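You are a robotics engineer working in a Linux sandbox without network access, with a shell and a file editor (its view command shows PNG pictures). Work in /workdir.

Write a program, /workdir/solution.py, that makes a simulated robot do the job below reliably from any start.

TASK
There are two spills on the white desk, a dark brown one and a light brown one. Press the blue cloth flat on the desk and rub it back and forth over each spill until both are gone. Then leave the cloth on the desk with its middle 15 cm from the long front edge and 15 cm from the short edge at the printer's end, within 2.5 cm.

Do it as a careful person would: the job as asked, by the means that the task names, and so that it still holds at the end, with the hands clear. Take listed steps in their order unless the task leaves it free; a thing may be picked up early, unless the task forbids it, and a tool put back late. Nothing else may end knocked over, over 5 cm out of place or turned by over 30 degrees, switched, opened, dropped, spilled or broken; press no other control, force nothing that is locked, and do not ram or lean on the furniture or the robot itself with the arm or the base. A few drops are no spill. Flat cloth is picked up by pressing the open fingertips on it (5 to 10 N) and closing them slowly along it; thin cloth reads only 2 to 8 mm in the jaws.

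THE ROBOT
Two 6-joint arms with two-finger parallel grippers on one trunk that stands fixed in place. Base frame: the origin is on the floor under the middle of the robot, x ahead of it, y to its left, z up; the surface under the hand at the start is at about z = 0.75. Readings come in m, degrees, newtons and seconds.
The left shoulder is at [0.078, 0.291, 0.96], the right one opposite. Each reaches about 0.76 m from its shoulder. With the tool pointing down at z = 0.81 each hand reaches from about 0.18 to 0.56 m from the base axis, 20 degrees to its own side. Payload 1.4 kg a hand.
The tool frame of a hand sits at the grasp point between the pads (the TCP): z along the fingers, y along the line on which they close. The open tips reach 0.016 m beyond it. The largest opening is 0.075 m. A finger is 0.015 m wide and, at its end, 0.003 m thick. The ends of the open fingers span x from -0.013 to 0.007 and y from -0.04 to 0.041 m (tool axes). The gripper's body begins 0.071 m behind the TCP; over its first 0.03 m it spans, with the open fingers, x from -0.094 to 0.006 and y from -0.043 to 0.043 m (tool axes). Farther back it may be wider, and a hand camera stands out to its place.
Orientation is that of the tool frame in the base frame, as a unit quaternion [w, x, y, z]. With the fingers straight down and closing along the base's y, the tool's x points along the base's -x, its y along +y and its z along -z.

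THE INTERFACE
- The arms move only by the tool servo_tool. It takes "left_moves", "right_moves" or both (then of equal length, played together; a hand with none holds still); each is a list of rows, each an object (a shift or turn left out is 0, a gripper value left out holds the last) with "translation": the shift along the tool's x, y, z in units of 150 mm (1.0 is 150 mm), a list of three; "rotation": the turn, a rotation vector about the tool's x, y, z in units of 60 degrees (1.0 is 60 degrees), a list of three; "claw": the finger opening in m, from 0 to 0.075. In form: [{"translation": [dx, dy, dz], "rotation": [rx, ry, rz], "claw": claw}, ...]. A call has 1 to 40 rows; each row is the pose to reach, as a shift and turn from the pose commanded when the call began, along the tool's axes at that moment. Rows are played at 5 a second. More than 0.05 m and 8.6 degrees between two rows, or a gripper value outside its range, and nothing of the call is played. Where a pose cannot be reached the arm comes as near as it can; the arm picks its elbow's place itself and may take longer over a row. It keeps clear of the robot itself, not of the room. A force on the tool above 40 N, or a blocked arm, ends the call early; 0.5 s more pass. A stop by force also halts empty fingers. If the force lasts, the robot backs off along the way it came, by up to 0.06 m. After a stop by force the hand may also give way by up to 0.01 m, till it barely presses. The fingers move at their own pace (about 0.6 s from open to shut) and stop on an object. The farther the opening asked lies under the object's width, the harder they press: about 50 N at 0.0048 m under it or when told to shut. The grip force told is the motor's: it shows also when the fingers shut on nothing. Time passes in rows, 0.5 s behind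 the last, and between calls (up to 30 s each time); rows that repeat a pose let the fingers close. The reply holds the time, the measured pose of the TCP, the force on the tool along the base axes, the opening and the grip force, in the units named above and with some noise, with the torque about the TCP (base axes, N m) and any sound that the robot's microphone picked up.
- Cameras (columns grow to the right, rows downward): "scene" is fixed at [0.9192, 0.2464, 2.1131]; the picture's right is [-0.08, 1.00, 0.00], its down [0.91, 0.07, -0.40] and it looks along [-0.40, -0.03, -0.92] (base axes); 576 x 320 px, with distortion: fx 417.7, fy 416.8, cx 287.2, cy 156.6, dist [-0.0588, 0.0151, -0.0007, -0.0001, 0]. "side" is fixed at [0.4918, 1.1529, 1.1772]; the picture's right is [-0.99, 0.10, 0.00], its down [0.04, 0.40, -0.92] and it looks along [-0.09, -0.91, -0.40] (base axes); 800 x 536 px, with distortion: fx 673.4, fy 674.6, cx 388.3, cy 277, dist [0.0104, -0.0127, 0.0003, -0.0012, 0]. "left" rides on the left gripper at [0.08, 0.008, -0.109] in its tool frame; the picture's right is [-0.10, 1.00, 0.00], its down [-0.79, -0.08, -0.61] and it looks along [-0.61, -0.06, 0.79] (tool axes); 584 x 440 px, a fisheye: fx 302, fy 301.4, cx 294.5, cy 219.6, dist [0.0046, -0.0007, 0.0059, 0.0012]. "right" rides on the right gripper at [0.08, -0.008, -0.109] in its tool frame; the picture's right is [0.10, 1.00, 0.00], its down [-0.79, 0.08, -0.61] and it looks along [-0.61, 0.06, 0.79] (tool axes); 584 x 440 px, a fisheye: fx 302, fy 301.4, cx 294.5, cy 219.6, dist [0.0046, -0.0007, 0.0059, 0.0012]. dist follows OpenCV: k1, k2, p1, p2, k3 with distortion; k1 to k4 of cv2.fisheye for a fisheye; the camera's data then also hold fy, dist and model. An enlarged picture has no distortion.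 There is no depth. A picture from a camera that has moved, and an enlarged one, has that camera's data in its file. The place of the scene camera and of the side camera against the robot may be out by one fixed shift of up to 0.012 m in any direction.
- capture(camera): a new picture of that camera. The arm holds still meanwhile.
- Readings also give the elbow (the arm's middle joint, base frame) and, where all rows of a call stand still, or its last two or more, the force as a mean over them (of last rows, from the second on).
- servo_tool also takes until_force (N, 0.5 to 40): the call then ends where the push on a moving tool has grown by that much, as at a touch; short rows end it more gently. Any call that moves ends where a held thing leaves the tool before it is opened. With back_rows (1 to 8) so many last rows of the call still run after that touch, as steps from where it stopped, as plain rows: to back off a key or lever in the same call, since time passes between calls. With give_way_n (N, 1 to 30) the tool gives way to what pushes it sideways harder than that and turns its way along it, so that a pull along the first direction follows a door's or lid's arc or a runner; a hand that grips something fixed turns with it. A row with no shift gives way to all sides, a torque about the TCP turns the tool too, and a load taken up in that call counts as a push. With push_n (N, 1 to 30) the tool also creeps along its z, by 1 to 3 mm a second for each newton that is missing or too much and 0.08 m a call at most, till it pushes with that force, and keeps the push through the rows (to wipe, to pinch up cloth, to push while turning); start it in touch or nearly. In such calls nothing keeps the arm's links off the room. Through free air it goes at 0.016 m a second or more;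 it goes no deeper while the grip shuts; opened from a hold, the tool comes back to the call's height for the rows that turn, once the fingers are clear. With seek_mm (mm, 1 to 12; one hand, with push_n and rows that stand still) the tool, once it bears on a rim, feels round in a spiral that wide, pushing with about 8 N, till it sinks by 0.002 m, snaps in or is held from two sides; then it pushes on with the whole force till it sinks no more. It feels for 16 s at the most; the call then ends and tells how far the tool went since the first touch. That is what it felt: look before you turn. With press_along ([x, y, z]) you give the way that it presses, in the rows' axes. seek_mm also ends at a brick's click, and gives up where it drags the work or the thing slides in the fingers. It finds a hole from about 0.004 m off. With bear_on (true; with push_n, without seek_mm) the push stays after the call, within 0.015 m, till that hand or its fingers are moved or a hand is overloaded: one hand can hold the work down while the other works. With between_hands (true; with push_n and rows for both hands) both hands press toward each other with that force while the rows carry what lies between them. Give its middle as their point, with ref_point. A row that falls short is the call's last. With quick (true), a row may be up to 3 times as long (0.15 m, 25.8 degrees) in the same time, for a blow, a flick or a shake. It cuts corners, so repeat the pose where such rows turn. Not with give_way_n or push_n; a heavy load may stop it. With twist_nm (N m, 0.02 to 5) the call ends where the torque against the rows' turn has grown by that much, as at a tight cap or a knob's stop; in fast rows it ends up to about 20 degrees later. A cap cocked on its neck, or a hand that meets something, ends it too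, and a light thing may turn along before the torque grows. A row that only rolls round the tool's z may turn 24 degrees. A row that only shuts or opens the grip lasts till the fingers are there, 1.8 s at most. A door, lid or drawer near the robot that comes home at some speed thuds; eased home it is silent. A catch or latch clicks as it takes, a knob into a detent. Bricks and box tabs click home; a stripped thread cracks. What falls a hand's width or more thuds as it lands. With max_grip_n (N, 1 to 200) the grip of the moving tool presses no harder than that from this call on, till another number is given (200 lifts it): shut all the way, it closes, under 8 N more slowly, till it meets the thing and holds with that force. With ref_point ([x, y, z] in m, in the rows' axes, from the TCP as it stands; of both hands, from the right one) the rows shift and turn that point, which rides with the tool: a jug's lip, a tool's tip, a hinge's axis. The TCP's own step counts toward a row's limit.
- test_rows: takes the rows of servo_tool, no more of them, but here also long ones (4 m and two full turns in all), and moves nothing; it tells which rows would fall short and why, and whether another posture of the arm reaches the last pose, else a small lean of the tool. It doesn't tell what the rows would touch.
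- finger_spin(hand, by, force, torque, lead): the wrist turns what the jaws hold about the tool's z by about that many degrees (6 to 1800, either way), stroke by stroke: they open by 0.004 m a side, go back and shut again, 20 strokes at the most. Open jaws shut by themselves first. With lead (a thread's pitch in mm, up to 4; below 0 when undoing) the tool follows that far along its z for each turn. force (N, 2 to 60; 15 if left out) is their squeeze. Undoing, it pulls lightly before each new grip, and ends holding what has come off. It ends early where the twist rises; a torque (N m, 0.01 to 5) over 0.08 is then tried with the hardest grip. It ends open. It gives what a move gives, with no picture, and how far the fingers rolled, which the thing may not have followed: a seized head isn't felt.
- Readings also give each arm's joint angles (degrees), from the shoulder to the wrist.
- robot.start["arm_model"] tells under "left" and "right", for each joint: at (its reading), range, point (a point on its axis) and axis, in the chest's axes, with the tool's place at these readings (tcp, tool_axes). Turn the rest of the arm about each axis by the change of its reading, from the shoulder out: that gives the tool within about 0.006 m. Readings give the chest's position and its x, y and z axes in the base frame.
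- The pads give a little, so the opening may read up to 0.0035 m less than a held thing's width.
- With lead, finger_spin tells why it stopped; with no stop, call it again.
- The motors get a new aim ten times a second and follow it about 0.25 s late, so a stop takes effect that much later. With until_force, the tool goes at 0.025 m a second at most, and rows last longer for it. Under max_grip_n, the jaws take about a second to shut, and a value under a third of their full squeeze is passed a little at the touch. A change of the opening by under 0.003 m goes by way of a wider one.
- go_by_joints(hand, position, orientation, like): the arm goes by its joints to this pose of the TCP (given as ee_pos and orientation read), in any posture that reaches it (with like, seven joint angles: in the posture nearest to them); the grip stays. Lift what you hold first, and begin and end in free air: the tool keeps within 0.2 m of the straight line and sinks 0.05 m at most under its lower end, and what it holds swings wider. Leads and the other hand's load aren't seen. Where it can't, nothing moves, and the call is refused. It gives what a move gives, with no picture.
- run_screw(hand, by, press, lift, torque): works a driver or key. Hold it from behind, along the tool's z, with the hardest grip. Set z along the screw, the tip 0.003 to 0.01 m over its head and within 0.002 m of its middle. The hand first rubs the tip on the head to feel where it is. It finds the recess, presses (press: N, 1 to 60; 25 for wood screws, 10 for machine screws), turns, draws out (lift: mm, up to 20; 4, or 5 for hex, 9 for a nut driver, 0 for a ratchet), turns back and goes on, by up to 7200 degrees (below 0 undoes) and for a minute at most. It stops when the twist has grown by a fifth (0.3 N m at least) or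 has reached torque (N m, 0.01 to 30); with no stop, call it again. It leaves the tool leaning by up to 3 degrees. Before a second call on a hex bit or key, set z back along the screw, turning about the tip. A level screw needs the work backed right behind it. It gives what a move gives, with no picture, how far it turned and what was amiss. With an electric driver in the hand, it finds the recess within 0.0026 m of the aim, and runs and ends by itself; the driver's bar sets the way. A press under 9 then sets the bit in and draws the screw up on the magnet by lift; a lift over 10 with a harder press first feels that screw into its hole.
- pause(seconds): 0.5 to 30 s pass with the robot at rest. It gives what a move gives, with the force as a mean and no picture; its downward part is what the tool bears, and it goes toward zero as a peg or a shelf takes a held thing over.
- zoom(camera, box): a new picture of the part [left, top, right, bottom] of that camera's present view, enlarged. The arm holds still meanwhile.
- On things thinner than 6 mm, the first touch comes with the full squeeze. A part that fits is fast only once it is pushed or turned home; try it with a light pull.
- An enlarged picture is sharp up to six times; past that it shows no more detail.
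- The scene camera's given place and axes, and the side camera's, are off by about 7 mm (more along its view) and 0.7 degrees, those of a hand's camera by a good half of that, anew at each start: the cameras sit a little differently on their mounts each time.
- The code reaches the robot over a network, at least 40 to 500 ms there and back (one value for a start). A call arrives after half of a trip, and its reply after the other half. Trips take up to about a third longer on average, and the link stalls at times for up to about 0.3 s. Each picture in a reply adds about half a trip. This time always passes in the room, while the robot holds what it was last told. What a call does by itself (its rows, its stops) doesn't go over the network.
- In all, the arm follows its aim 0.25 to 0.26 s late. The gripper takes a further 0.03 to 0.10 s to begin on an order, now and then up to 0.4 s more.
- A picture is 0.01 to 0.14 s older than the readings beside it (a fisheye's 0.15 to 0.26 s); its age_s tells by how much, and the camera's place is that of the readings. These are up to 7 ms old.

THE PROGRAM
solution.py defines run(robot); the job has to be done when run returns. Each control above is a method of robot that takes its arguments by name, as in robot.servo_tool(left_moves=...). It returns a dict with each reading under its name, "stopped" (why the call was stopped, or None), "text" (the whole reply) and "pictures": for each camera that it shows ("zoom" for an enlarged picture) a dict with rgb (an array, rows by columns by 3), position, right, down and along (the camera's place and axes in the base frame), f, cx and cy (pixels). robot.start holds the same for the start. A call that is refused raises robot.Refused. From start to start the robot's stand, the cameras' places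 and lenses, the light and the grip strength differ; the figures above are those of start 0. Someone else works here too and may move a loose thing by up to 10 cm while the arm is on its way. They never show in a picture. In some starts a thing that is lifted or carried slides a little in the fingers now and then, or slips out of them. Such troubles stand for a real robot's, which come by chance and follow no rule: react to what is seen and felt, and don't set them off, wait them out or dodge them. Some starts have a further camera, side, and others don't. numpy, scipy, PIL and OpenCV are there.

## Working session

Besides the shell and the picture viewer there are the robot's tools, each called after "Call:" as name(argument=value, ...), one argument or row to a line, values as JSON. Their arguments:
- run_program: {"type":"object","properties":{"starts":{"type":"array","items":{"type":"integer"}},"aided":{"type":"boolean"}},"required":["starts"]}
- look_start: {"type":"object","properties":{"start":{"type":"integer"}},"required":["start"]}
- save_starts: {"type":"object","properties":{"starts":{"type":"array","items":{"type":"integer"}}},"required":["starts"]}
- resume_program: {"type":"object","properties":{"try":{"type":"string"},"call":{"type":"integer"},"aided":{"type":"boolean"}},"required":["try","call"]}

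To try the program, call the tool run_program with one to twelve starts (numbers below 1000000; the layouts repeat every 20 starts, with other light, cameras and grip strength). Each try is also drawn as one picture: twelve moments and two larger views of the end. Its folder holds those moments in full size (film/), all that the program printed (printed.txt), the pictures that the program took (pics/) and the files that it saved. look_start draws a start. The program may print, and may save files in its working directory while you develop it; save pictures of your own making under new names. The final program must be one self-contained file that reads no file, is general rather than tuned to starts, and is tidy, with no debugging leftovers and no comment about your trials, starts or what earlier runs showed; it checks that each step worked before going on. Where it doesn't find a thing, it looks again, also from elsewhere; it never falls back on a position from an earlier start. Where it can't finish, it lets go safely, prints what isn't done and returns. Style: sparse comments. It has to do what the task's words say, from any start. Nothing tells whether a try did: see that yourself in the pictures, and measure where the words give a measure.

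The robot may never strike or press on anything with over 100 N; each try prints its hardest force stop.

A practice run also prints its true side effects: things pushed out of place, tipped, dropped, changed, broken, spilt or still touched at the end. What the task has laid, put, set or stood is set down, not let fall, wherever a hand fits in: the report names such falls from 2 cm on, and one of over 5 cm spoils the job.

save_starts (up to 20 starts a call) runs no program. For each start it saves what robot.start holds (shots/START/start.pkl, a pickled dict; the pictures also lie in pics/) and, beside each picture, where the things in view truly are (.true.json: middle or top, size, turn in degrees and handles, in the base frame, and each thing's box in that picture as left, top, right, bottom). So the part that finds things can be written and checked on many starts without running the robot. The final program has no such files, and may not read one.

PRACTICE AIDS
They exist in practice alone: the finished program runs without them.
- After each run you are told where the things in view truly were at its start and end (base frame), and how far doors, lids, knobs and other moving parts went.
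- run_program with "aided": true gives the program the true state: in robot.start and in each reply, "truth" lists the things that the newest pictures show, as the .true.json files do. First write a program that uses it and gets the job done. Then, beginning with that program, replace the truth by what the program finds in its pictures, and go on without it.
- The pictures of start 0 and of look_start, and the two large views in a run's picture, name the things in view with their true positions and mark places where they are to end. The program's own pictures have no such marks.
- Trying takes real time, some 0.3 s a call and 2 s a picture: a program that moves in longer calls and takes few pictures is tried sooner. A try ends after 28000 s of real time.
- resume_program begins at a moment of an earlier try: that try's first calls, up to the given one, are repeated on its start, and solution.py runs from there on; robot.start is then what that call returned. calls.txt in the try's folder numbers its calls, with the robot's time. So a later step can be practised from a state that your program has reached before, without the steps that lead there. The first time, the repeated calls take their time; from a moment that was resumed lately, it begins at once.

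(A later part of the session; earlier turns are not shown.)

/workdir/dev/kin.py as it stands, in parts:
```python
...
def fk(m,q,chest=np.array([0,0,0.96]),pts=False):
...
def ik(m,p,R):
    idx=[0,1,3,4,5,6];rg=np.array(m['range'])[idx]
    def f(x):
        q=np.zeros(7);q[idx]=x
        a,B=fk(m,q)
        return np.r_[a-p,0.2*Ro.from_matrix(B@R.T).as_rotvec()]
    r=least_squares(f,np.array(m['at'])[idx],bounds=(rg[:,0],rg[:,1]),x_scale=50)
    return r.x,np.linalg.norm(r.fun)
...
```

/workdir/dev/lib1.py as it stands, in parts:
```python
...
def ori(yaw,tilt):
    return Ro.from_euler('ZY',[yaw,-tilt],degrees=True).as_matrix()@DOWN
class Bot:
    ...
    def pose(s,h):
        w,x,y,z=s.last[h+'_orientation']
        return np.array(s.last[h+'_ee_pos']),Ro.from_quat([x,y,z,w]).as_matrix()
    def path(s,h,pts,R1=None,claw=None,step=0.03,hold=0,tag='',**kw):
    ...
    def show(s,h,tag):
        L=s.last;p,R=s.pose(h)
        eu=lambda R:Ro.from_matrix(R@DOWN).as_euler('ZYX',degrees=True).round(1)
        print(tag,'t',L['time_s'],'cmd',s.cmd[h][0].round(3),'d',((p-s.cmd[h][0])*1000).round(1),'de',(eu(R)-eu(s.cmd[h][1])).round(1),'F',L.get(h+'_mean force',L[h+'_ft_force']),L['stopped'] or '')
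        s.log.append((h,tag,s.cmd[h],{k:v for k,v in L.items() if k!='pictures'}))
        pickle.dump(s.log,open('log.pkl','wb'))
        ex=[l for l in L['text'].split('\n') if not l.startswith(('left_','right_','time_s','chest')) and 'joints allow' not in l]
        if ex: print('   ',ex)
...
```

```bash
cd /workdir; head -12 runs/003_start0/printed.txt; ls runs/003_start0/pics/*.png; cat > dev/mont.py <<'E'
import sys,glob,cv2,numpy as np,os
cols=int(sys.argv[1]);w=int(sys.argv[2]);fs=sys.argv[3:]
h=int(w*0.72);ims=[]
for f in fs:
    im=cv2.imread(f);s=min(w/im.shape[1],h/im.shape[0]);im=cv2.resize(im,None,fx=s,fy=s,interpolation=cv2.INTER_AREA if s<1 else cv2.INTER_CUBIC)[:h,:w]
    o=np.zeros((h,w,3),np.uint8);o[:im.shape[0],:im.shape[1]]=im
    p=f.split('/')
    cv2.putText(o,(p[1]+' ' if len(p)>2 else '')+p[-1][:-4],(4,16),0,0.5,(0,255,255),1);ims.append(o)
while len(ims)%cols: ims.append(np.zeros((h,w,3),np.uint8))
cv2.imwrite('/workdir/m.png',np.vstack([np.hstack(ims[i:i+cols]) for i in range(0,len(ims),cols)]))
E
python3 dev/mont.py 3 560 $(ls runs/003_start0/pics/*.png | grep -v '000_\|scene')
```

```text
 n=4 t 1.5 cmd [0.33 0.25 0.93] d [-0.2 -0.6  1. ] de [ 0.1 -0.5  0.3] F [2.8, -0.4, 1.6] 
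   cloth {'centre': [0.638, -0.072, 0.751], 'top_z': 0.752, 'own_corners': [[0.549, 0.0, 0.751], [0.566, -0.157, 0.751], [0.723, -0.142, 0.751], [0.706, 0.014, 0.751]], 'lies_open': 1.0}
over n=14 t 5.6 cmd [ 0.593 -0.076  0.82 ] d [-3.2  3.8  4.8] de [-0.1  0.1  0.5] F [-9.05, -3.39, 0.35] 
down n=3 t 7.0 cmd [ 0.593 -0.076  0.8  ] d [1.6 5.1 9.2] de [-0.3 -0.5  0.8] F [0.53, 0.84, 2.38] 
down n=3 t 8.4 cmd [ 0.593 -0.076  0.79 ] d [1.2 5.  9.8] de [-0.3 -0.4  0.7] F [0.39, 0.9, 2.18] 
down n=3 t 9.8 cmd [ 0.593 -0.076  0.78 ] d [0.7 4.8 8.8] de [-0.3 -0.3  0.7] F [0.29, 0.66, 2.19] 
down n=3 t 11.3 cmd [ 0.593 -0.076  0.77 ] d [0.6 4.6 8.2] de [-0.3 -0.3  0.7] F [-2.14, -0.38, 1.93] 
down n=3 t 12.7 cmd [ 0.593 -0.076  0.76 ] d [ 5.5  6.9 16.8] de [-0.5 -1.6  1.2] F [-2.58, -0.58, 3.62] 
down n=3 t 14.1 cmd [ 0.593 -0.076  0.75 ] d [11.2  9.3 26.1] de [-0.8 -3.1  1.8] F [-4.23, -1.34, 4.92] 
drag n=17 t 18.3 cmd [ 0.37 -0.08  0.75] d [33.5 18.7 23.1] de [-2.1 -7.1  3.5] F [3.98, 1.45, 5.9] 
up n=5 t 20.2 cmd [ 0.404 -0.061  0.83 ] d [-1.3 -1.3 -4.5] de [ 0.   0.4 -0.4] F [0.5, -0.3, -1.8] 
   cloth {'centre': [0.45, -0.07, 0.751], 'top_z': 0.753, 'own_corners': [[0.372, 0.014, 0.751], [0.368, -0.144, 0.751], [0.525, -0.15, 0.751], [0.529, 0.007, 0.751]], 'lies_open': 1.0}
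runs/003_start0/pics/000_left.png
runs/003_start0/pics/000_right.png
runs/003_start0/pics/000_scene.png
runs/003_start0/pics/000_side.png
runs/003_start0/pics/002_scene.png
runs/003_start0/pics/015_scene.png
runs/003_start0/pics/025_right.png
runs/003_start0/pics/026_side.png
runs/003_start0/pics/027_left.png
runs/003_start0/pics/030_side.png
runs/003_start0/pics/031_left.png
runs/003_start0/pics/034_side.png
runs/003_start0/pics/035_left.png
runs/003_start0/pics/039_side.png
runs/003_start0/pics/040_left.png
runs/003_start0/pics/043_right.png
```

View /workdir/m.png

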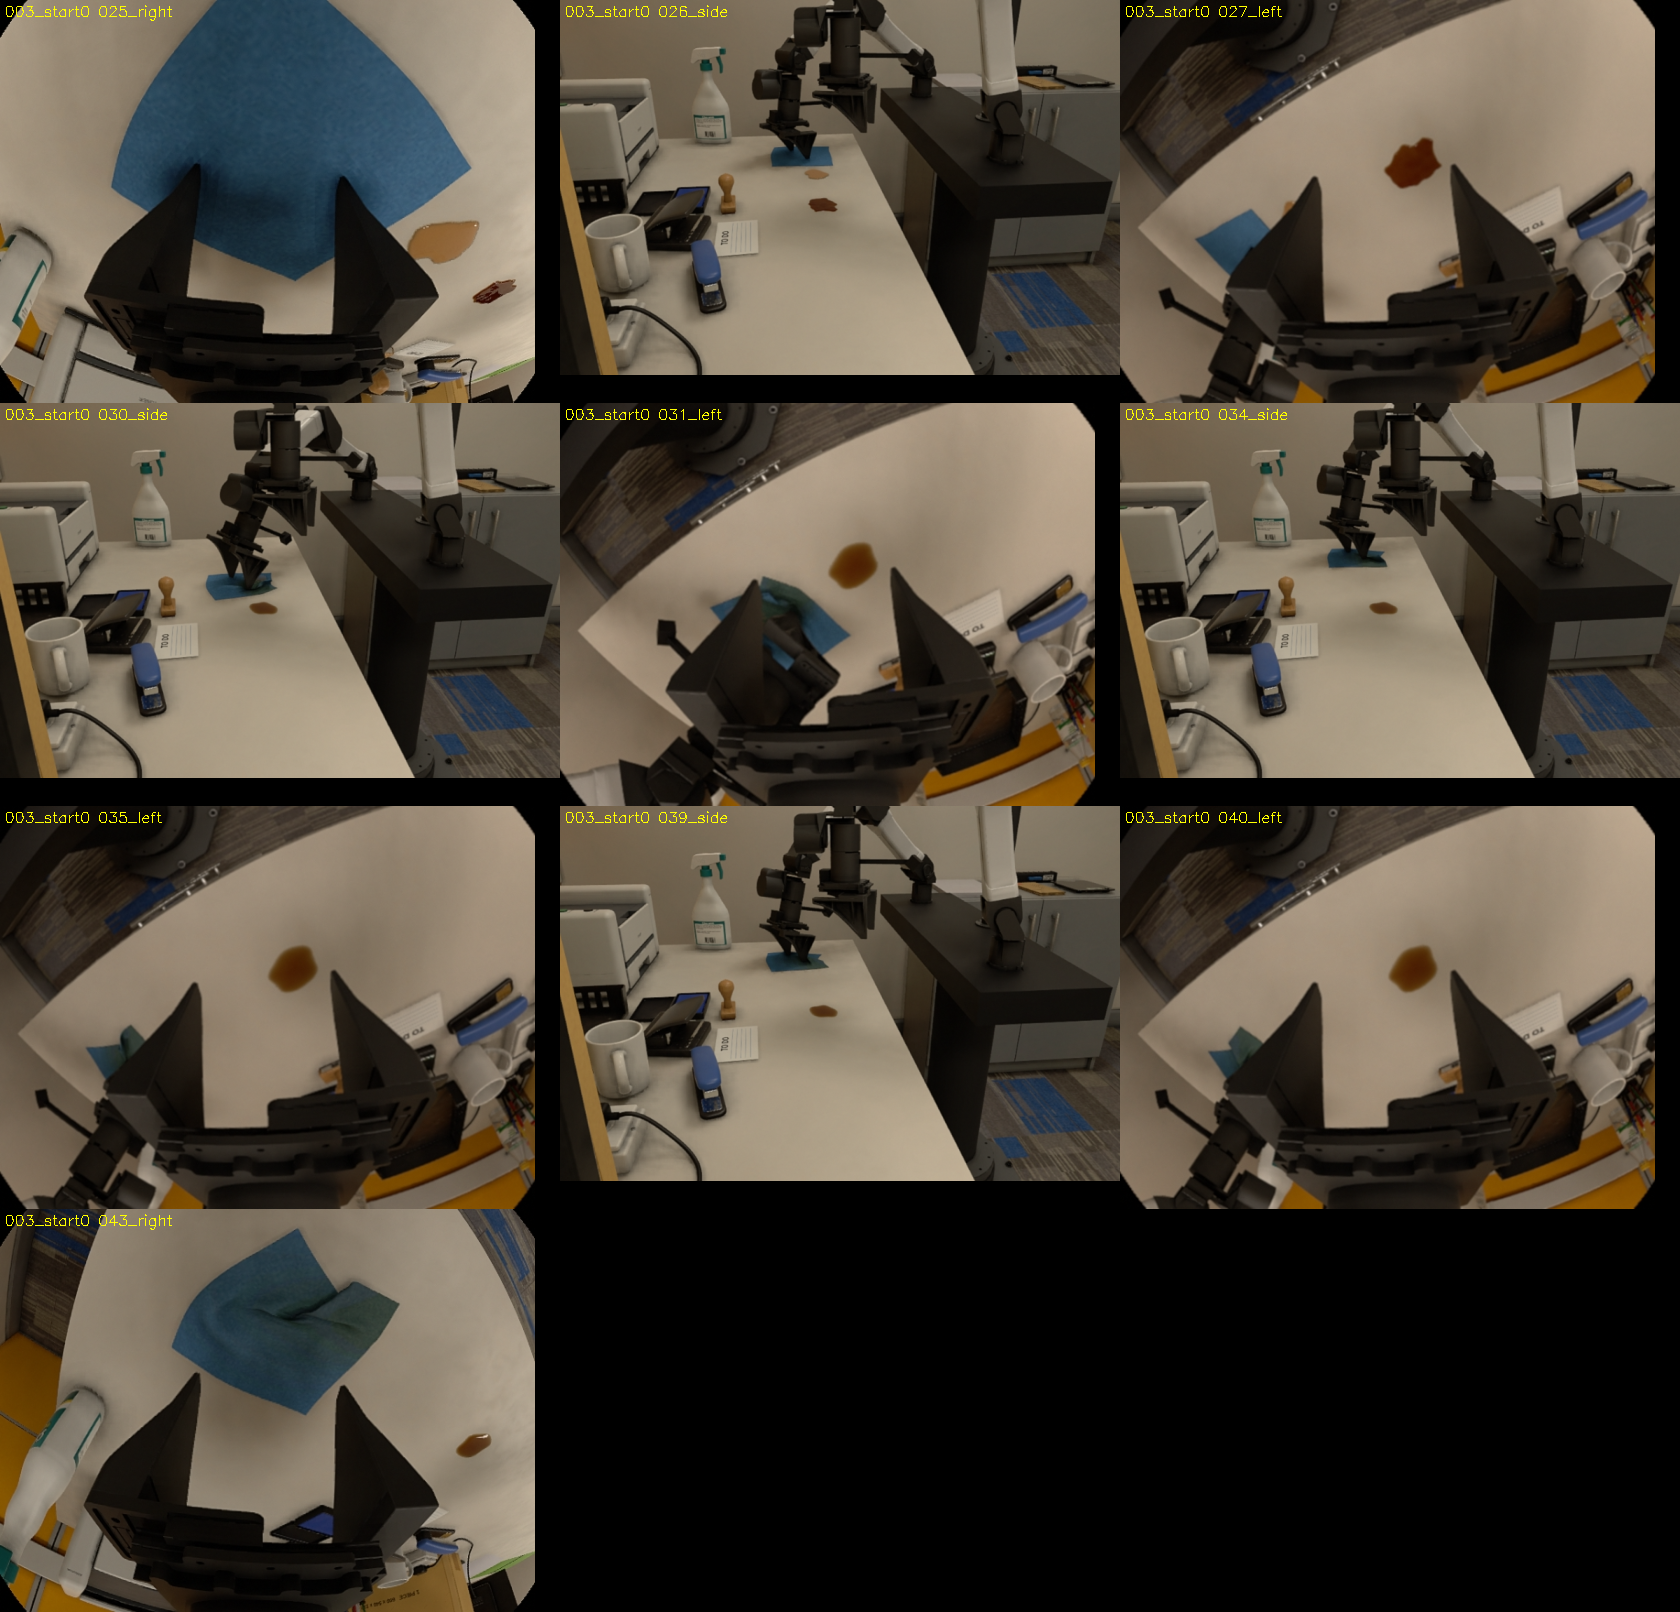

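```bash
cd /workdir; cat > dev/vis.py <<'E'
import numpy as np,cv2,json
def load(f):
    p=json.load(open(f[:-4]+'.json'));p={k:(np.array(v) if isinstance(v,list) else v) for k,v in p.items()}
    p['rgb']=cv2.imread(f)[:,:,::-1].copy();return p
def project(pic,P):
    d=P-pic['position'];x,y,z=d@pic['right'],d@pic['down'],d@pic['along']
    k=pic.get('dist')
    if pic.get('model')=='fisheye':
        r=np.hypot(x,y)+1e-9;t=np.arctan2(r,z);s=t*(1+k[0]*t**2+k[1]*t**4+k[2]*t**6+k[3]*t**8)/r;u,v=x*s,y*s
    else:
        u,v=x/z,y/z
        if k is not None:
            r=u*u+v*v;s=1+k[0]*r+k[1]*r*r+k[4]*r**3
            u,v=u*s+2*k[2]*u*v+k[3]*(r+2*u*u),v*s+k[2]*(r+2*v*v)+2*k[3]*u*v
    return np.stack([u*pic['f']+pic['cx'],v*pic.get('fy',pic['f'])+pic['cy']],-1)
def ortho(pic,x=(0.2,0.8),y=(-0.4,0.45),res=0.002):
    X,Y=np.meshgrid(np.arange(*x,res),np.arange(*y,res),indexing='ij')
    uv=project(pic,np.stack([X,Y,X*0+0.75],-1)).astype(np.float32)
    return cv2.remap(pic['rgb'],uv[...,0],uv[...,1],cv2.INTER_LINEAR)
def chroma(rgb,s=1.5,g=1500):
    f=cv2.GaussianBlur(rgb.astype(np.float32)+1,(0,0),s)
    c=np.log(f[...,0]/f[...,2]);m=np.median(c[f[...,0]>110])
    return np.clip(128+(c-m)*g,0,255).astype(np.uint8)
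E
python3 - <<'E'
import sys;sys.path.insert(0,'dev')
from vis import *
rows=[]
for f in ['027_left','035_left','039_side','043_right']:
    p=load(f'runs/003_start0/pics/{f}.png');o=ortho(p)
    rows.append(np.vstack([o[...,::-1],cv2.cvtColor(chroma(o),cv2.COLOR_GRAY2BGR)]))
cv2.imwrite('m.png',np.hstack(rows))
E
```

```text
(no output)
```

View /workdir/m.png

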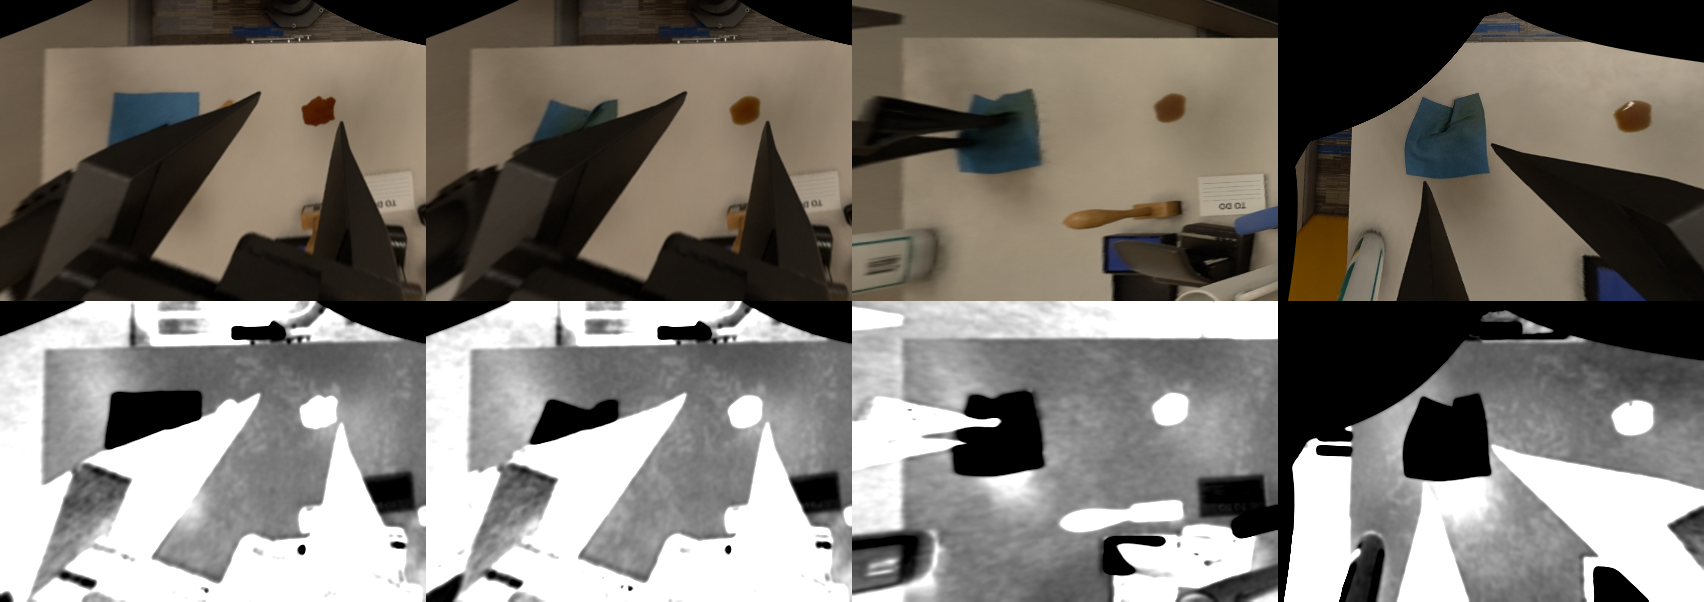

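```bash
cd /workdir; ls runs/003_start0; cat > dev/stiff.py <<'E'
import sys;sys.path.insert(0,'dev')
from kin import *
np.set_printoptions(suppress=True,linewidth=200,precision=2)
log=pickle.load(open(sys.argv[1],'rb'))
M=pickle.load(open(f'shots/{sys.argv[2]}/start.pkl','rb'))['arm_model']
idx=[0,1,3,4,5,6]
for h,tag,(p,R),L in log:
    m=M[h];qc,e=ik(m,p,R);qm=np.array(L[h+'_joint angles'])
    J=np.zeros((6,6));a,A=fk(m,qm)
    for k,i in enumerate(idx):
        q=qm.copy();q[i]+=0.01;b,B=fk(m,q)
        J[:,k]=np.r_[b-a,Ro.from_matrix(B@A.T).as_rotvec()]/np.radians(0.01)
    tau=J.T@np.r_[L[h+'_ft_force'],L[h+'_torque']]
    c=[t for t in L.get('truth',[]) if t['name']=='cleaning cloth']
    print(tag[:8].ljust(8),'dq',qm[idx]-qc,'tau',tau,'k',(tau/np.radians(qm[idx]-qc)).round(0),L[h+'_ft_force'],'fkerr',((a-L[h+'_ee_pos'])*1000).round(1),c and c[0]['centre'])
E
python3 dev/stiff.py runs/003_start0/log.pkl 0
```

```text
calls.txt
film
film.png
log.pkl
pics
printed.txt
solution.py
 n=4     dq [ 0.2  -0.65  0.42 -0.37  0.2   0.3 ] tau [-0.09 -0.41 -1.06 -0.53  0.05  0.03] k [ -27.   36. -144.   82.   13.    6.] [2.8, -0.4, 1.6] fkerr [-0.2  0.1  0.1] [0.638, -0.072, 0.751]
over n=1 dq [ 0.33 -0.78  0.22  0.55 -0.25  0.39] tau [ 0.14  0.74  2.06  1.7  -0.02 -0.11] k [ 24. -54. 538. 178.   5. -16.] [-7.2, -2.9, 0.6] fkerr [ 0.3 -0.3  0.5] [0.638, -0.072, 0.751]
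down n=3 dq [ 0.23 -0.33 -1.29  1.1  -0.25  0.39] tau [-0.24 -0.96 -0.64 -0.21  0.04  0.03] k [-59. 167.  29. -11.  -9.   5.] [0.5, -0.2, 1.7] fkerr [ 0.2 -0.5 -0.3] [0.638, -0.072, 0.751]
down n=3 dq [ 0.33 -0.55 -1.02  1.16 -0.25  0.39] tau [ 0.26 -0.74 -0.43 -0.1  -0.08  0.03] k [44. 77. 24. -5. 18.  4.] [-0.2, 0.4, 1.4] fkerr [-0.5  0.2 -0.5] [0.638, -0.072, 0.751]
down n=3 dq [ 0.33 -0.53 -0.84  0.95 -0.25  0.39] tau [ 0.43 -1.28 -0.9  -0.31 -0.12  0.05] k [ 74. 138.  61. -18.  27.   8.] [0.4, 1.0, 2.2] fkerr [-0.   0.3 -0.4] [0.638, -0.072, 0.751]
down n=3 dq [ 0.23 -0.57 -0.74  0.9  -0.25  0.39] tau [ 0.45 -0.52  0.09  0.3  -0.14  0.04] k [109.  51.  -7.  19.  33.   7.] [-2.0, 0.0, 1.6] fkerr [ 0.4 -0.4  0.1] [0.638, -0.072, 0.751]
down n=3 dq [ 0.23 -1.27 -0.94  0.5  -0.25  0.39] tau [ 0.27 -1.63 -0.42  0.22 -0.11  0.03] k [67. 73. 26. 25. 25.  4.] [-2.5, -0.6, 3.8] fkerr [ 0.2 -0.6  0.2] [0.642, -0.072, 0.751]
down n=3 dq [ 0.23 -1.92 -1.13 -0.26 -0.25  0.39] tau [ 0.46 -1.76 -0.06  0.56 -0.1  -0.  ] k [ 113.   53.    3. -123.   24.   -0.] [-4.7, -1.2, 4.7] fkerr [ 0.3 -0.3 -0.1] [0.647, -0.071, 0.751]
drag n=1 dq [-0.38 -1.55 -2.26 -3.95  0.72  0.19] tau [-0.56 -2.8  -2.84 -1.23  0.18  0.08] k [ 85. 103.  72.  18.  15.  23.] [3.8, 1.0, 5.3] fkerr [ 0.1  0.2 -0. ] [0.45, -0.072, 0.751]
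up n=5   dq [ 0.01  0.49  0.26 -0.31  0.13  0.15] tau [-0.24  0.6   0.3  -0.07  0.09  0.01] k [-1463.    70.    66.    14.    40.     5.] [0.5, -0.3, -1.8] fkerr [0.3 0.3 0.1] [0.45, -0.07, 0.751]
over n=6 dq [ 0.39 -0.9   0.88 -0.48  0.43  0.5 ] tau [ 0.39  0.76  1.89  1.48 -0.12  0.05] k [  58.  -48.  123. -176.  -16.    6.] [-5.8, -2.4, 0.4] fkerr [-0.  -0.1  0.1] [0.45, -0.07, 0.751]
down n=3 dq [ 0.39 -0.67  0.08  0.18  0.43  0.4 ] tau [ 0.55  0.12  0.75  0.69 -0.18  0.1 ] k [ 81. -10. 505. 217. -24.  15.] [-3.1, -0.3, 0.8] fkerr [-0.   0.3  0. ] [0.45, -0.07, 0.751]
down n=3 dq [ 0.19 -0.69 -0.31  0.2   0.43  0.3 ] tau [ 0.04 -0.46 -0.33 -0.05  0.    0.05] k [ 11.  38.  62. -16.   1.  10.] [0.3, 0.4, 1.0] fkerr [ 0.3 -0.2 -0.1] [0.45, -0.07, 0.751]
down n=3 dq [ 0.19 -0.68 -0.29  0.27  0.43  0.3 ] tau [ 0.26 -1.05 -0.69 -0.12 -0.05  0.07] k [ 78.  89. 135. -24.  -6.  14.] [0.2, 0.9, 2.2] fkerr [ 0.3 -0.3  0.4] [0.45, -0.07, 0.751]
down n=3 dq [ 0.19 -1.02 -0.68  1.    0.33  0.3 ] tau [-0.3  -1.36 -0.3   0.41  0.05  0.03] k [-92.  76.  25.  24.   9.   6.] [-1.1, -1.3, 3.8] fkerr [ 0.1 -0.1 -0.2] [0.45, -0.07, 0.751]
down n=3 dq [ 0.19 -2.02 -1.06  2.38  0.23  0.2 ] tau [ 0.08 -3.27 -1.62  0.18 -0.14  0.04] k [ 25.  93.  87.   4. -35.  13.] [-0.1, 0.2, 7.8] fkerr [ 0.2 -0.3 -0.2] [0.45, -0.069, 0.751]
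down n=3 dq [ 0.19 -3.07 -1.25  3.52 -0.27  0.1 ] tau [-0.22 -5.08 -2.74  0.06 -0.22  0.03] k [-66.  95. 126.   1.  48.  17.] [1.1, 0.1, 11.7] fkerr [-0.4 -0.1 -0.3] [0.45, -0.069, 0.751]
drag n=1 dq [-0.87 -3.12 -1.26 -0.41  0.53 -0.55] tau [-1.75 -4.08 -1.78  0.05  0.37 -0.14] k [115.  75.  81.  -7.  40.  15.] [0.5, -4.2, 8.3] fkerr [0.2 0.2 0.1] [0.459, 0.117, 0.753]
drag n=1 dq [ 1.06 -2.69 -2.71 -3.01 -1.76  1.23] tau [ 0.84 -4.65 -3.6  -1.11 -0.3   0.1 ] k [45. 99. 76. 21. 10.  5.] [2.5, 3.5, 9.2] fkerr [0.1 0.5 0.3] [0.464, -0.078, 0.752]
drag n=1 dq [-0.97 -3.22 -0.86 -0.81  0.23 -0.35] tau [-1.08 -2.97 -0.26  1.09  0.22 -0.18] k [ 64.  53.  17. -77.  57.  30.] [-3.6, -7.0, 7.7] fkerr [ 0.1 -0.7 -0.3] [0.466, 0.118, 0.753]
drag n=1 dq [ 0.96 -2.59 -2.71 -3.01 -1.86  1.03] tau [ 1.41 -4.72 -3.69 -1.19 -0.5   0.21] k [ 84. 104.  78.  23.  15.  12.] [2.0, 4.8, 9.2] fkerr [-0.1 -0.6 -0.4] [0.467, -0.078, 0.752]
up n=6   dq [-0.26  0.46  0.87 -0.53 -0.8  -0.28] tau [-0.21  1.02  0.82  0.21  0.01 -0.05] k [ 46. 127.  54. -23.  -1.  11.] [-0.9, -1.1, -2.3] fkerr [-0.2  0.2 -0. ] [0.467, -0.079, 0.752]
```

```bash
cd /workdir; python3 - <<'E'
s=open('dev/lib1.py').read()
s=s.replace("""L['stopped'] or '')""","""L['stopped'] or '',s.ct())""")
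s+='''    def c(s):
        return [t for t in s.last['truth'] if t['name']=='cleaning cloth'][0]
    def ct(s):
        t=s.c();k=np.array(t['own_corners']);d=k[2]-k[1]+k[3]-k[0]
        return f"| {t['centre'][:2]} top {t['top_z']} open {t['lies_open']} yaw {np.degrees(np.arctan2(d[1],d[0])):.0f}"
    def up(s,h,z=0.83):
        p,_=s.pose(h)
        s.path(h,[[p[0],p[1],p[2]],[p[0],p[1],z]],tag='up')
'''
open('dev/lib1.py','w').write(s)
E
cat dev/lib1.py > solution.py; cat >> solution.py <<'E'
def run(robot):
    b=Bot(robot);h='right'
    b.path('left',[[0.33,0.25,0.93]],ori(-20,0))
    c=np.array(b.c()['centre'])
    q=c+[-0.048,-0.004,0]
    b.path(h,[[q[0],q[1],0.82]],ori(8,35),tag='over')
    b.path(h,[[q[0],q[1],0.75]],tag='down',step=0.01)
    b.path(h,[[0.35,-0.07,0.75]],ori(8,20),step=0.015,tag='drag')
    b.up(h)
    b.path(h,[[0.35,-0.25,0.95]],ori(30,0),tag='park')
    h='left'
    c=np.array(b.c()['centre'])
    b.path(h,[[c[0],c[1],0.81]],ori(0,22),tag='over')
    b.path(h,[[c[0],c[1],0.745]],tag='down',step=0.01,hold=2)
    robot.capture(camera='left')
    for y in (0,0.04,0.08,0.12):
        b.path(h,[[0.43,y,0.745]],ori(0,max(0,14-y*150)),step=0.008,tag='drag')
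    robot.capture(camera='left')
    for y in (0.04,0.12,0.04,0.12,0.16,0.2,0.24,0.3):
        b.path(h,[[0.43,y,0.745]],ori(0,3),step=0.008,tag='drag')
    robot.capture(camera='left')
    for y in (0.2,0.1):
        b.path(h,[[0.43,y,0.745]],ori(0,3),step=0.008,tag='drag')
    robot.capture(camera='side')
    for y in (0.3,0.2,0.3,0.2,0.3,0.1):
        b.path(h,[[0.43,y,0.745]],ori(0,3),step=0.02,tag='drag')
    robot.capture(camera='side')
    b.up(h,0.92)
    robot.capture(camera='left')
E
```

```text
(no output)
```

Call:
run_program(
  starts=[0],
  aided=true,
)

```text
start 0: the program ran to its end; ended at 74 s after 35 calls; force stops 0; side effects: none; picture: runs/004_start0/film.png
truly, at the start (base frame, m): cleaning cloth middle [0.638, -0.072, 0.751], its own corners [[0.549, 0.0, 0.751], [0.566, -0.157, 0.751], [0.723, -0.142, 0.751], [0.706, 0.014, 0.751]], 100% lying open; desk right end top [0.47, 0.23, 0.75], turned -90.0 degrees; spray bottle trigger middle [0.664, -0.219, 0.975], turned to -0.0 degrees (shut 0.0, open 20.0); rubber stamp middle [0.615, 0.245, 0.789], turned -85.0 degrees; spray bottle middle [0.7, -0.225, 0.885], turned -10.0 degrees; index card middle [0.588, 0.375, 0.751], turned -87.0 degrees
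truly, at the end (base frame, m): cleaning cloth middle [0.446, 0.122, 0.752], its own corners [[0.368, 0.149, 0.751], [0.429, 0.015, 0.751], [0.549, 0.115, 0.751], [0.446, 0.228, 0.751]], 89% lying open; desk right end top [0.47, 0.23, 0.75], turned -90.0 degrees; rubber stamp middle [0.615, 0.245, 0.789], turned -85.0 degrees; spray bottle trigger middle [0.664, -0.219, 0.975], turned to -0.0 degrees (shut 0.0, open 20.0); ink pad middle [0.698, 0.212, 0.758], turned -90.0 degrees; index card middle [0.588, 0.375, 0.751], turned -87.0 degrees; hole punch lever middle [0.69, 0.356, 0.808], turned to -0.0 degrees (shut 0.0, open 16.0); spray bottle middle [0.7, -0.225, 0.885], turned -10.0 degrees; ink pad lid middle [0.772, 0.212, 0.753], turned to 180.0 degrees (shut 0.0, open 180.0); hole punch middle [0.7, 0.355, 0.769], turned -98.0 degrees; printer toner door middle [0.847, -0.01, 0.865], turned to -0.0 degrees (shut 0.0, open 88.0)
truly, parts that move: spray bottle trigger turns from 0 (shut) to 20 (open) degrees: -0 at the start, -0 to -0 on the way, -0 at the end; hole punch lever turns from 0 (shut) to 16 (open) degrees: -0 at the start, -0 to -0 on the way, -0 at the end; stapler arm turns from 0 (shut) to 9 (open) degrees: -0 at the start, -0 to -0 on the way, -0 at the end; printer toner door turns from 0 (shut) to 88 (open) degrees: -0 at the start, -0 to -0 on the way, -0 at the end; top drawer unit drawer slides from 0 (shut) to 455 (open) mm: 0 at the start, 0 to 0 on the way, 0 at the end; ink pad lid turns from 0 (shut) to 180 (open) degrees: 180 at the start, 180 to 180 on the way, 180 at the end; printer power button slides from 0 (shut) to 2 (open) mm: -0 at the start, -0 to -0 on the way, -0 at the end; printer paper drawer slides from 0 (shut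) to 320 (open) mm: 0 at the start, 0 to 0 on the way, 0 at the end
57, 0.1] top 0.768 open 0.89 yaw 50
drag n=10 t 32.9 cmd [0.43  0.04  0.745] d [ 6.3  0.4 22.7] de [ 0.2 -0.8 -1.4] F [-3.4, 4.7, 7.8]  | [0.455, 0.049] top 0.757 open 1.0 yaw 35
drag n=10 t 35.7 cmd [0.43  0.12  0.745] d [ 10.  -17.2  22.5] de [ 0.2 -2.5 -2.5] F [5.5, -6.8, 7.7]  | [0.456, 0.102] top 0.766 open 0.93 yaw 42
drag n=10 t 38.6 cmd [0.43  0.04  0.745] d [ 6.3 -0.6 22.8] de [-0.1 -1.2 -1.6] F [-4.0, 4.0, 7.1]  | [0.455, 0.048] top 0.755 open 1.0 yaw 33
drag n=10 t 41.4 cmd [0.43  0.12  0.745] d [ 10.1 -17.7  22.4] de [ 0.2 -2.5 -2.6] F [2.7, -5.5, 9.1]  | [0.456, 0.102] top 0.766 open 0.93 yaw 41
drag n=6 t 43.4 cmd [0.43  0.16  0.745] d [ 11.  -16.1  21.7] de [ 0.2 -2.4 -2.3] F [4.4, -5.7, 8.4]  | [0.457, 0.143] top 0.765 open 0.94 yaw 41
drag n=6 t 45.4 cmd [0.43  0.2   0.745] d [ 11.  -16.9  21.4] de [ 0.1 -2.4 -2.2] F [3.3, -4.2, 9.5]  | [0.456, 0.18] top 0.765 open 0.92 yaw 41
drag n=5 t 47.3 cmd [0.43  0.24  0.745] d [ 11.4 -13.8  21.3] de [ 0.2 -2.3 -2. ] F [3.5, -4.8, 10.4]  | [0.457, 0.222] top 0.765 open 0.92 yaw 41
drag n=8 t 49.7 cmd [0.43  0.3   0.745] d [ 12.5 -14.1  21.2] de [ 0.1 -2.5 -1.7] F [4.4, -4.9, 11.0]  | [0.458, 0.28] top 0.763 open 0.92 yaw 40
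drag n=13 t 53.6 cmd [0.43  0.2   0.745] d [ 9.3  9.8 22.5] de [-0.1 -1.8  0.7] F [-5.0, 6.6, 10.3]  | [0.455, 0.223] top 0.77 open 0.95 yaw 33
drag n=13 t 57.0 cmd [0.43  0.1   0.745] d [ 6.8  6.  22.9] de [-0.2 -1.   0. ] F [-4.4, 5.8, 8.5]  | [0.453, 0.121] top 0.769 open 0.94 yaw 34
drag n=10 t 60.3 cmd [0.43  0.3   0.745] d [ 13.2 -12.6  21.2] de [ 0.2 -2.4 -1.6] F [2.9, -4.2, 9.7]  | [0.454, 0.279] top 0.762 open 0.83 yaw 46
drag n=5 t 62.1 cmd [0.43  0.2   0.745] d [10.3  6.8 22.7] de [-0.1 -2.   0.3] F [-3.6, 4.3, 9.6]  | [0.452, 0.221] top 0.766 open 0.91 yaw 38
drag n=5 t 64.0 cmd [0.43  0.3   0.745] d [ 11.9 -14.3  21.4] de [-0.  -2.2 -1.6] F [2.7, -4.0, 8.1]  | [0.451, 0.279] top 0.765 open 0.83 yaw 49
drag n=5 t 65.8 cmd [0.43  0.2   0.745] d [ 9.   7.  22.4] de [-0.2 -1.9  0.5] F [-4.7, 4.6, 10.0]  | [0.45, 0.222] top 0.768 open 0.89 yaw 43
drag n=5 t 67.8 cmd [0.43  0.3   0.745] d [ 11.  -12.5  21.1] de [-0.  -2.  -1.7] F [-1.1, -4.9, 10.4]  | [0.45, 0.281] top 0.769 open 0.82 yaw 48
drag n=10 t 70.6 cmd [0.43  0.1   0.745] d [ 8.   4.  22.8] de [-0.1 -1.2 -0.3] F [-3.7, 4.0, 9.7]  | [0.446, 0.121] top 0.773 open 0.89 yaw 42
up n=7 t 73.3 cmd [0.438 0.104 0.92 ] d [-0.1  2.6 -6.9] de [-0.   0.7  0.7] F [-6.6, 3.0, -1.9]  | [0.446, 0.122] top 0.773 open 0.89 yaw 42
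```

```bash
cd /workdir; R=$(ls -d runs/* | tail -1); cat $R/printed.txt; python3 dev/mont.py 3 520 $(ls $R/pics/*.png | grep -v '000_\|scene')
```

```text
 n=4 t 1.5 cmd [0.33 0.25 0.93] d [ 0.8 -0.9  1.9] de [ 0.3 -0.5  0.3] F [3.4, -0.7, 2.3]  | [0.638, -0.072] top 0.752 open 1.0 yaw 5
over n=12 t 4.7 cmd [ 0.59  -0.076  0.82 ] d [-3.8  3.8  4.5] de [-0.2  0.3  0.7] F [-12.9, -5.3, 0.6]  | [0.638, -0.072] top 0.752 open 1.0 yaw 5
down n=7 t 6.9 cmd [ 0.59  -0.076  0.75 ] d [12.4  7.9 26.1] de [-0.8 -3.4  1.8] F [-6.4, -2.7, 4.9]  | [0.647, -0.071] top 0.756 open 1.0 yaw 0
drag n=17 t 11.1 cmd [ 0.35 -0.07  0.75] d [34.1 20.4 23.3] de [-2.3 -7.3  3.8] F [3.9, 1.8, 5.7]  | [0.433, -0.06] top 0.755 open 1.0 yaw -0
up n=4 t 12.8 cmd [ 0.384 -0.05   0.83 ] d [-1.  -2.3 -7.1] de [ 0.1  0.4 -0.9] F [0.3, 0.8, -2.2]  | [0.43, -0.06] top 0.753 open 1.0 yaw 1
park n=8 t 15.2 cmd [ 0.35 -0.25  0.95] d [-2.  -1.  -4.6] de [-0.3  0.6  0. ] F [1.4, 0.5, -2.1]  | [0.43, -0.06] top 0.753 open 1.0 yaw 1
over n=12 t 18.4 cmd [ 0.43 -0.06  0.81] d [-0.7  0.   3.4] de [ 0.1 -0.4 -0.7] F [-6.5, 8.1, 0.2]  | [0.43, -0.06] top 0.753 open 1.0 yaw 1
down n=9 t 21.1 cmd [ 0.43  -0.06   0.745] d [  9.8 -10.5  25.4] de [ 1.  -2.2 -2.9] F [-3.0, 3.9, 6.16]  | [0.436, -0.069] top 0.753 open 1.0 yaw 4
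drag n=8 t 24.0 cmd [0.43  0.    0.745] d [ 19.2 -18.7  24.7] de [ 0.7 -4.9 -3.4] F [-0.2, -1.5, 7.4]  | [0.443, -0.02] top 0.757 open 1.0 yaw 4
drag n=5 t 25.9 cmd [0.43  0.04  0.745] d [ 18.5 -21.6  24.8] de [ 0.3 -4.7 -3.7] F [3.5, -3.7, 6.0]  | [0.454, 0.017] top 0.773 open 0.97 yaw 26
drag n=5 t 27.7 cmd [0.43  0.08  0.745] d [ 13.7 -15.5  22.9] de [ 0.1 -3.8 -2.9] F [-0.7, -3.0, 7.2]  | [0.459, 0.062] top 0.772 open 0.92 yaw 46
drag n=5 t 29.6 cmd [0.43  0.12  0.745] d [ 11.6 -16.9  22.1] de [ 0.1 -2.8 -2.8] F [4.7, -4.9, 8.6]  | [0.457, 0.1] top 0.768 open 0.89 yaw 50
drag n=10 t 32.9 cmd [0.43  0.04  0.745] d [ 6.3  0.4 22.7] de [ 0.2 -0.8 -1.4] F [-3.4, 4.7, 7.8]  | [0.455, 0.049] top 0.757 open 1.0 yaw 35
drag n=10 t 35.7 cmd [0.43  0.12  0.745] d [ 10.  -17.2  22.5] de [ 0.2 -2.5 -2.5] F [5.5, -6.8, 7.7]  | [0.456, 0.102] top 0.766 open 0.93 yaw 42
drag n=10 t 38.6 cmd [0.43  0.04  0.745] d [ 6.3 -0.6 22.8] de [-0.1 -1.2 -1.6] F [-4.0, 4.0, 7.1]  | [0.455, 0.048] top 0.755 open 1.0 yaw 33
drag n=10 t 41.4 cmd [0.43  0.12  0.745] d [ 10.1 -17.7  22.4] de [ 0.2 -2.5 -2.6] F [2.7, -5.5, 9.1]  | [0.456, 0.102] top 0.766 open 0.93 yaw 41
drag n=6 t 43.4 cmd [0.43  0.16  0.745] d [ 11.  -16.1  21.7] de [ 0.2 -2.4 -2.3] F [4.4, -5.7, 8.4]  | [0.457, 0.143] top 0.765 open 0.94 yaw 41
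drag n=6 t 45.4 cmd [0.43  0.2   0.745] d [ 11.  -16.9  21.4] de [ 0.1 -2.4 -2.2] F [3.3, -4.2, 9.5]  | [0.456, 0.18] top 0.765 open 0.92 yaw 41
drag n=5 t 47.3 cmd [0.43  0.24  0.745] d [ 11.4 -13.8  21.3] de [ 0.2 -2.3 -2. ] F [3.5, -4.8, 10.4]  | [0.457, 0.222] top 0.765 open 0.92 yaw 41
drag n=8 t 49.7 cmd [0.43  0.3   0.745] d [ 12.5 -14.1  21.2] de [ 0.1 -2.5 -1.7] F [4.4, -4.9, 11.0]  | [0.458, 0.28] top 0.763 open 0.92 yaw 40
drag n=13 t 53.6 cmd [0.43  0.2   0.745] d [ 9.3  9.8 22.5] de [-0.1 -1.8  0.7] F [-5.0, 6.6, 10.3]  | [0.455, 0.223] top 0.77 open 0.95 yaw 33
drag n=13 t 57.0 cmd [0.43  0.1   0.745] d [ 6.8  6.  22.9] de [-0.2 -1.   0. ] F [-4.4, 5.8, 8.5]  | [0.453, 0.121] top 0.769 open 0.94 yaw 34
drag n=10 t 60.3 cmd [0.43  0.3   0.745] d [ 13.2 -12.6  21.2] de [ 0.2 -2.4 -1.6] F [2.9, -4.2, 9.7]  | [0.454, 0.279] top 0.762 open 0.83 yaw 46
drag n=5 t 62.1 cmd [0.43  0.2   0.745] d [10.3  6.8 22.7] de [-0.1 -2.   0.3] F [-3.6, 4.3, 9.6]  | [0.452, 0.221] top 0.766 open 0.91 yaw 38
drag n=5 t 64.0 cmd [0.43  0.3   0.745] d [ 11.9 -14.3  21.4] de [-0.  -2.2 -1.6] F [2.7, -4.0, 8.1]  | [0.451, 0.279] top 0.765 open 0.83 yaw 49
drag n=5 t 65.8 cmd [0.43  0.2   0.745] d [ 9.   7.  22.4] de [-0.2 -1.9  0.5] F [-4.7, 4.6, 10.0]  | [0.45, 0.222] top 0.768 open 0.89 yaw 43
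drag n=5 t 67.8 cmd [0.43  0.3   0.745] d [ 11.  -12.5  21.1] de [-0.  -2.  -1.7] F [-1.1, -4.9, 10.4]  | [0.45, 0.281] top 0.769 open 0.82 yaw 48
drag n=10 t 70.6 cmd [0.43  0.1   0.745] d [ 8.   4.  22.8] de [-0.1 -1.2 -0.3] F [-3.7, 4.0, 9.7]  | [0.446, 0.121] top 0.773 open 0.89 yaw 42
up n=7 t 73.3 cmd [0.438 0.104 0.92 ] d [-0.1  2.6 -6.9] de [-0.   0.7  0.7] F [-6.6, 3.0, -1.9]  | [0.446, 0.122] top 0.773 open 0.89 yaw 42
```

View /workdir/m.png

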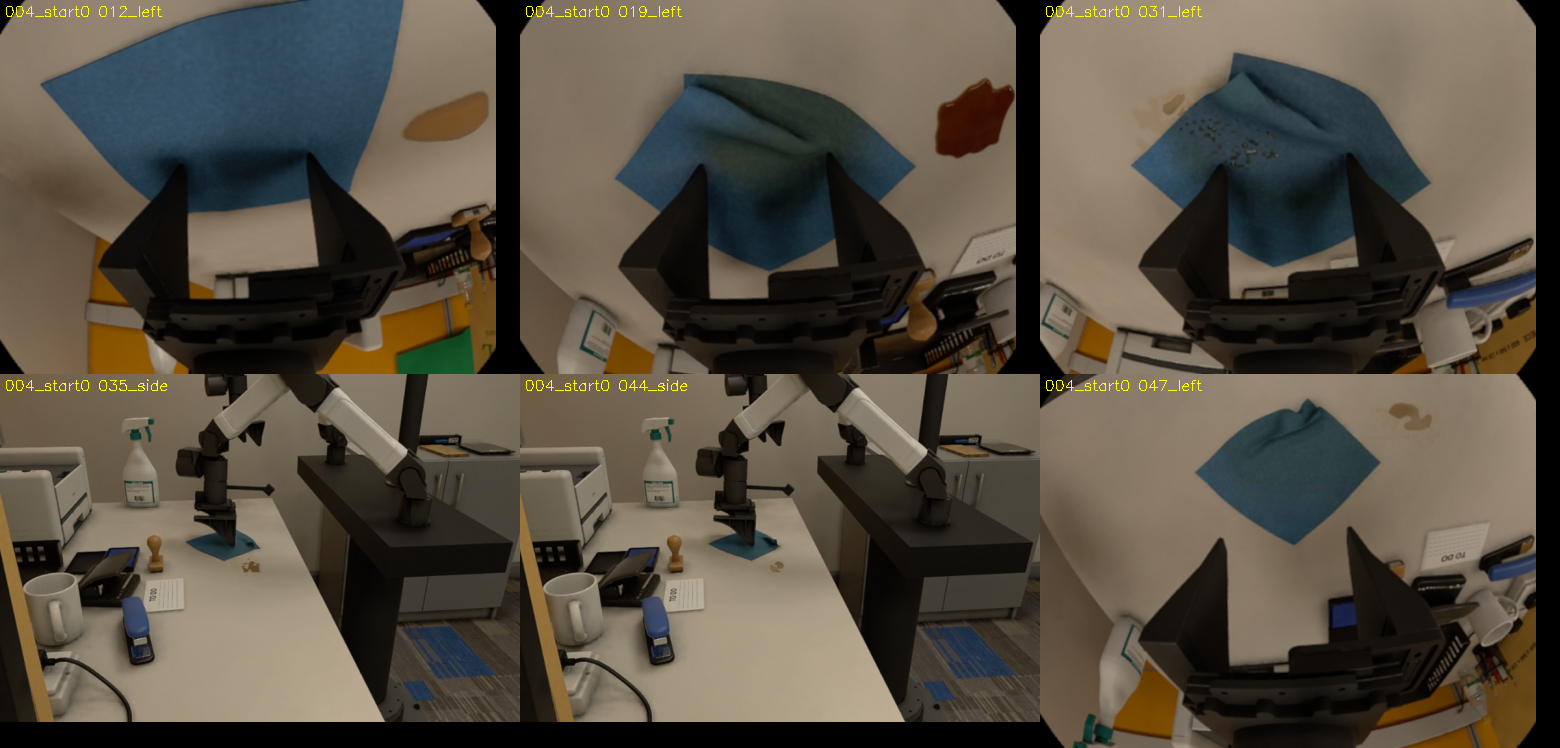

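```bash
cd /workdir; python3 - <<'E'
import sys;sys.path.insert(0,'dev')
from vis import *
rows=[]
for f in ['000_side','035_side','044_side','047_left']:
    p=load(f'runs/004_start0/pics/{f}.png');o=ortho(p,(0.25,0.55),(-0.02,0.38),0.001)
    rows.append(np.vstack([o[...,::-1],cv2.cvtColor(chroma(o,2,800),cv2.COLOR_GRAY2BGR)]))
cv2.imwrite('m.png',np.hstack(rows))
E
```

```text
(no output)
```

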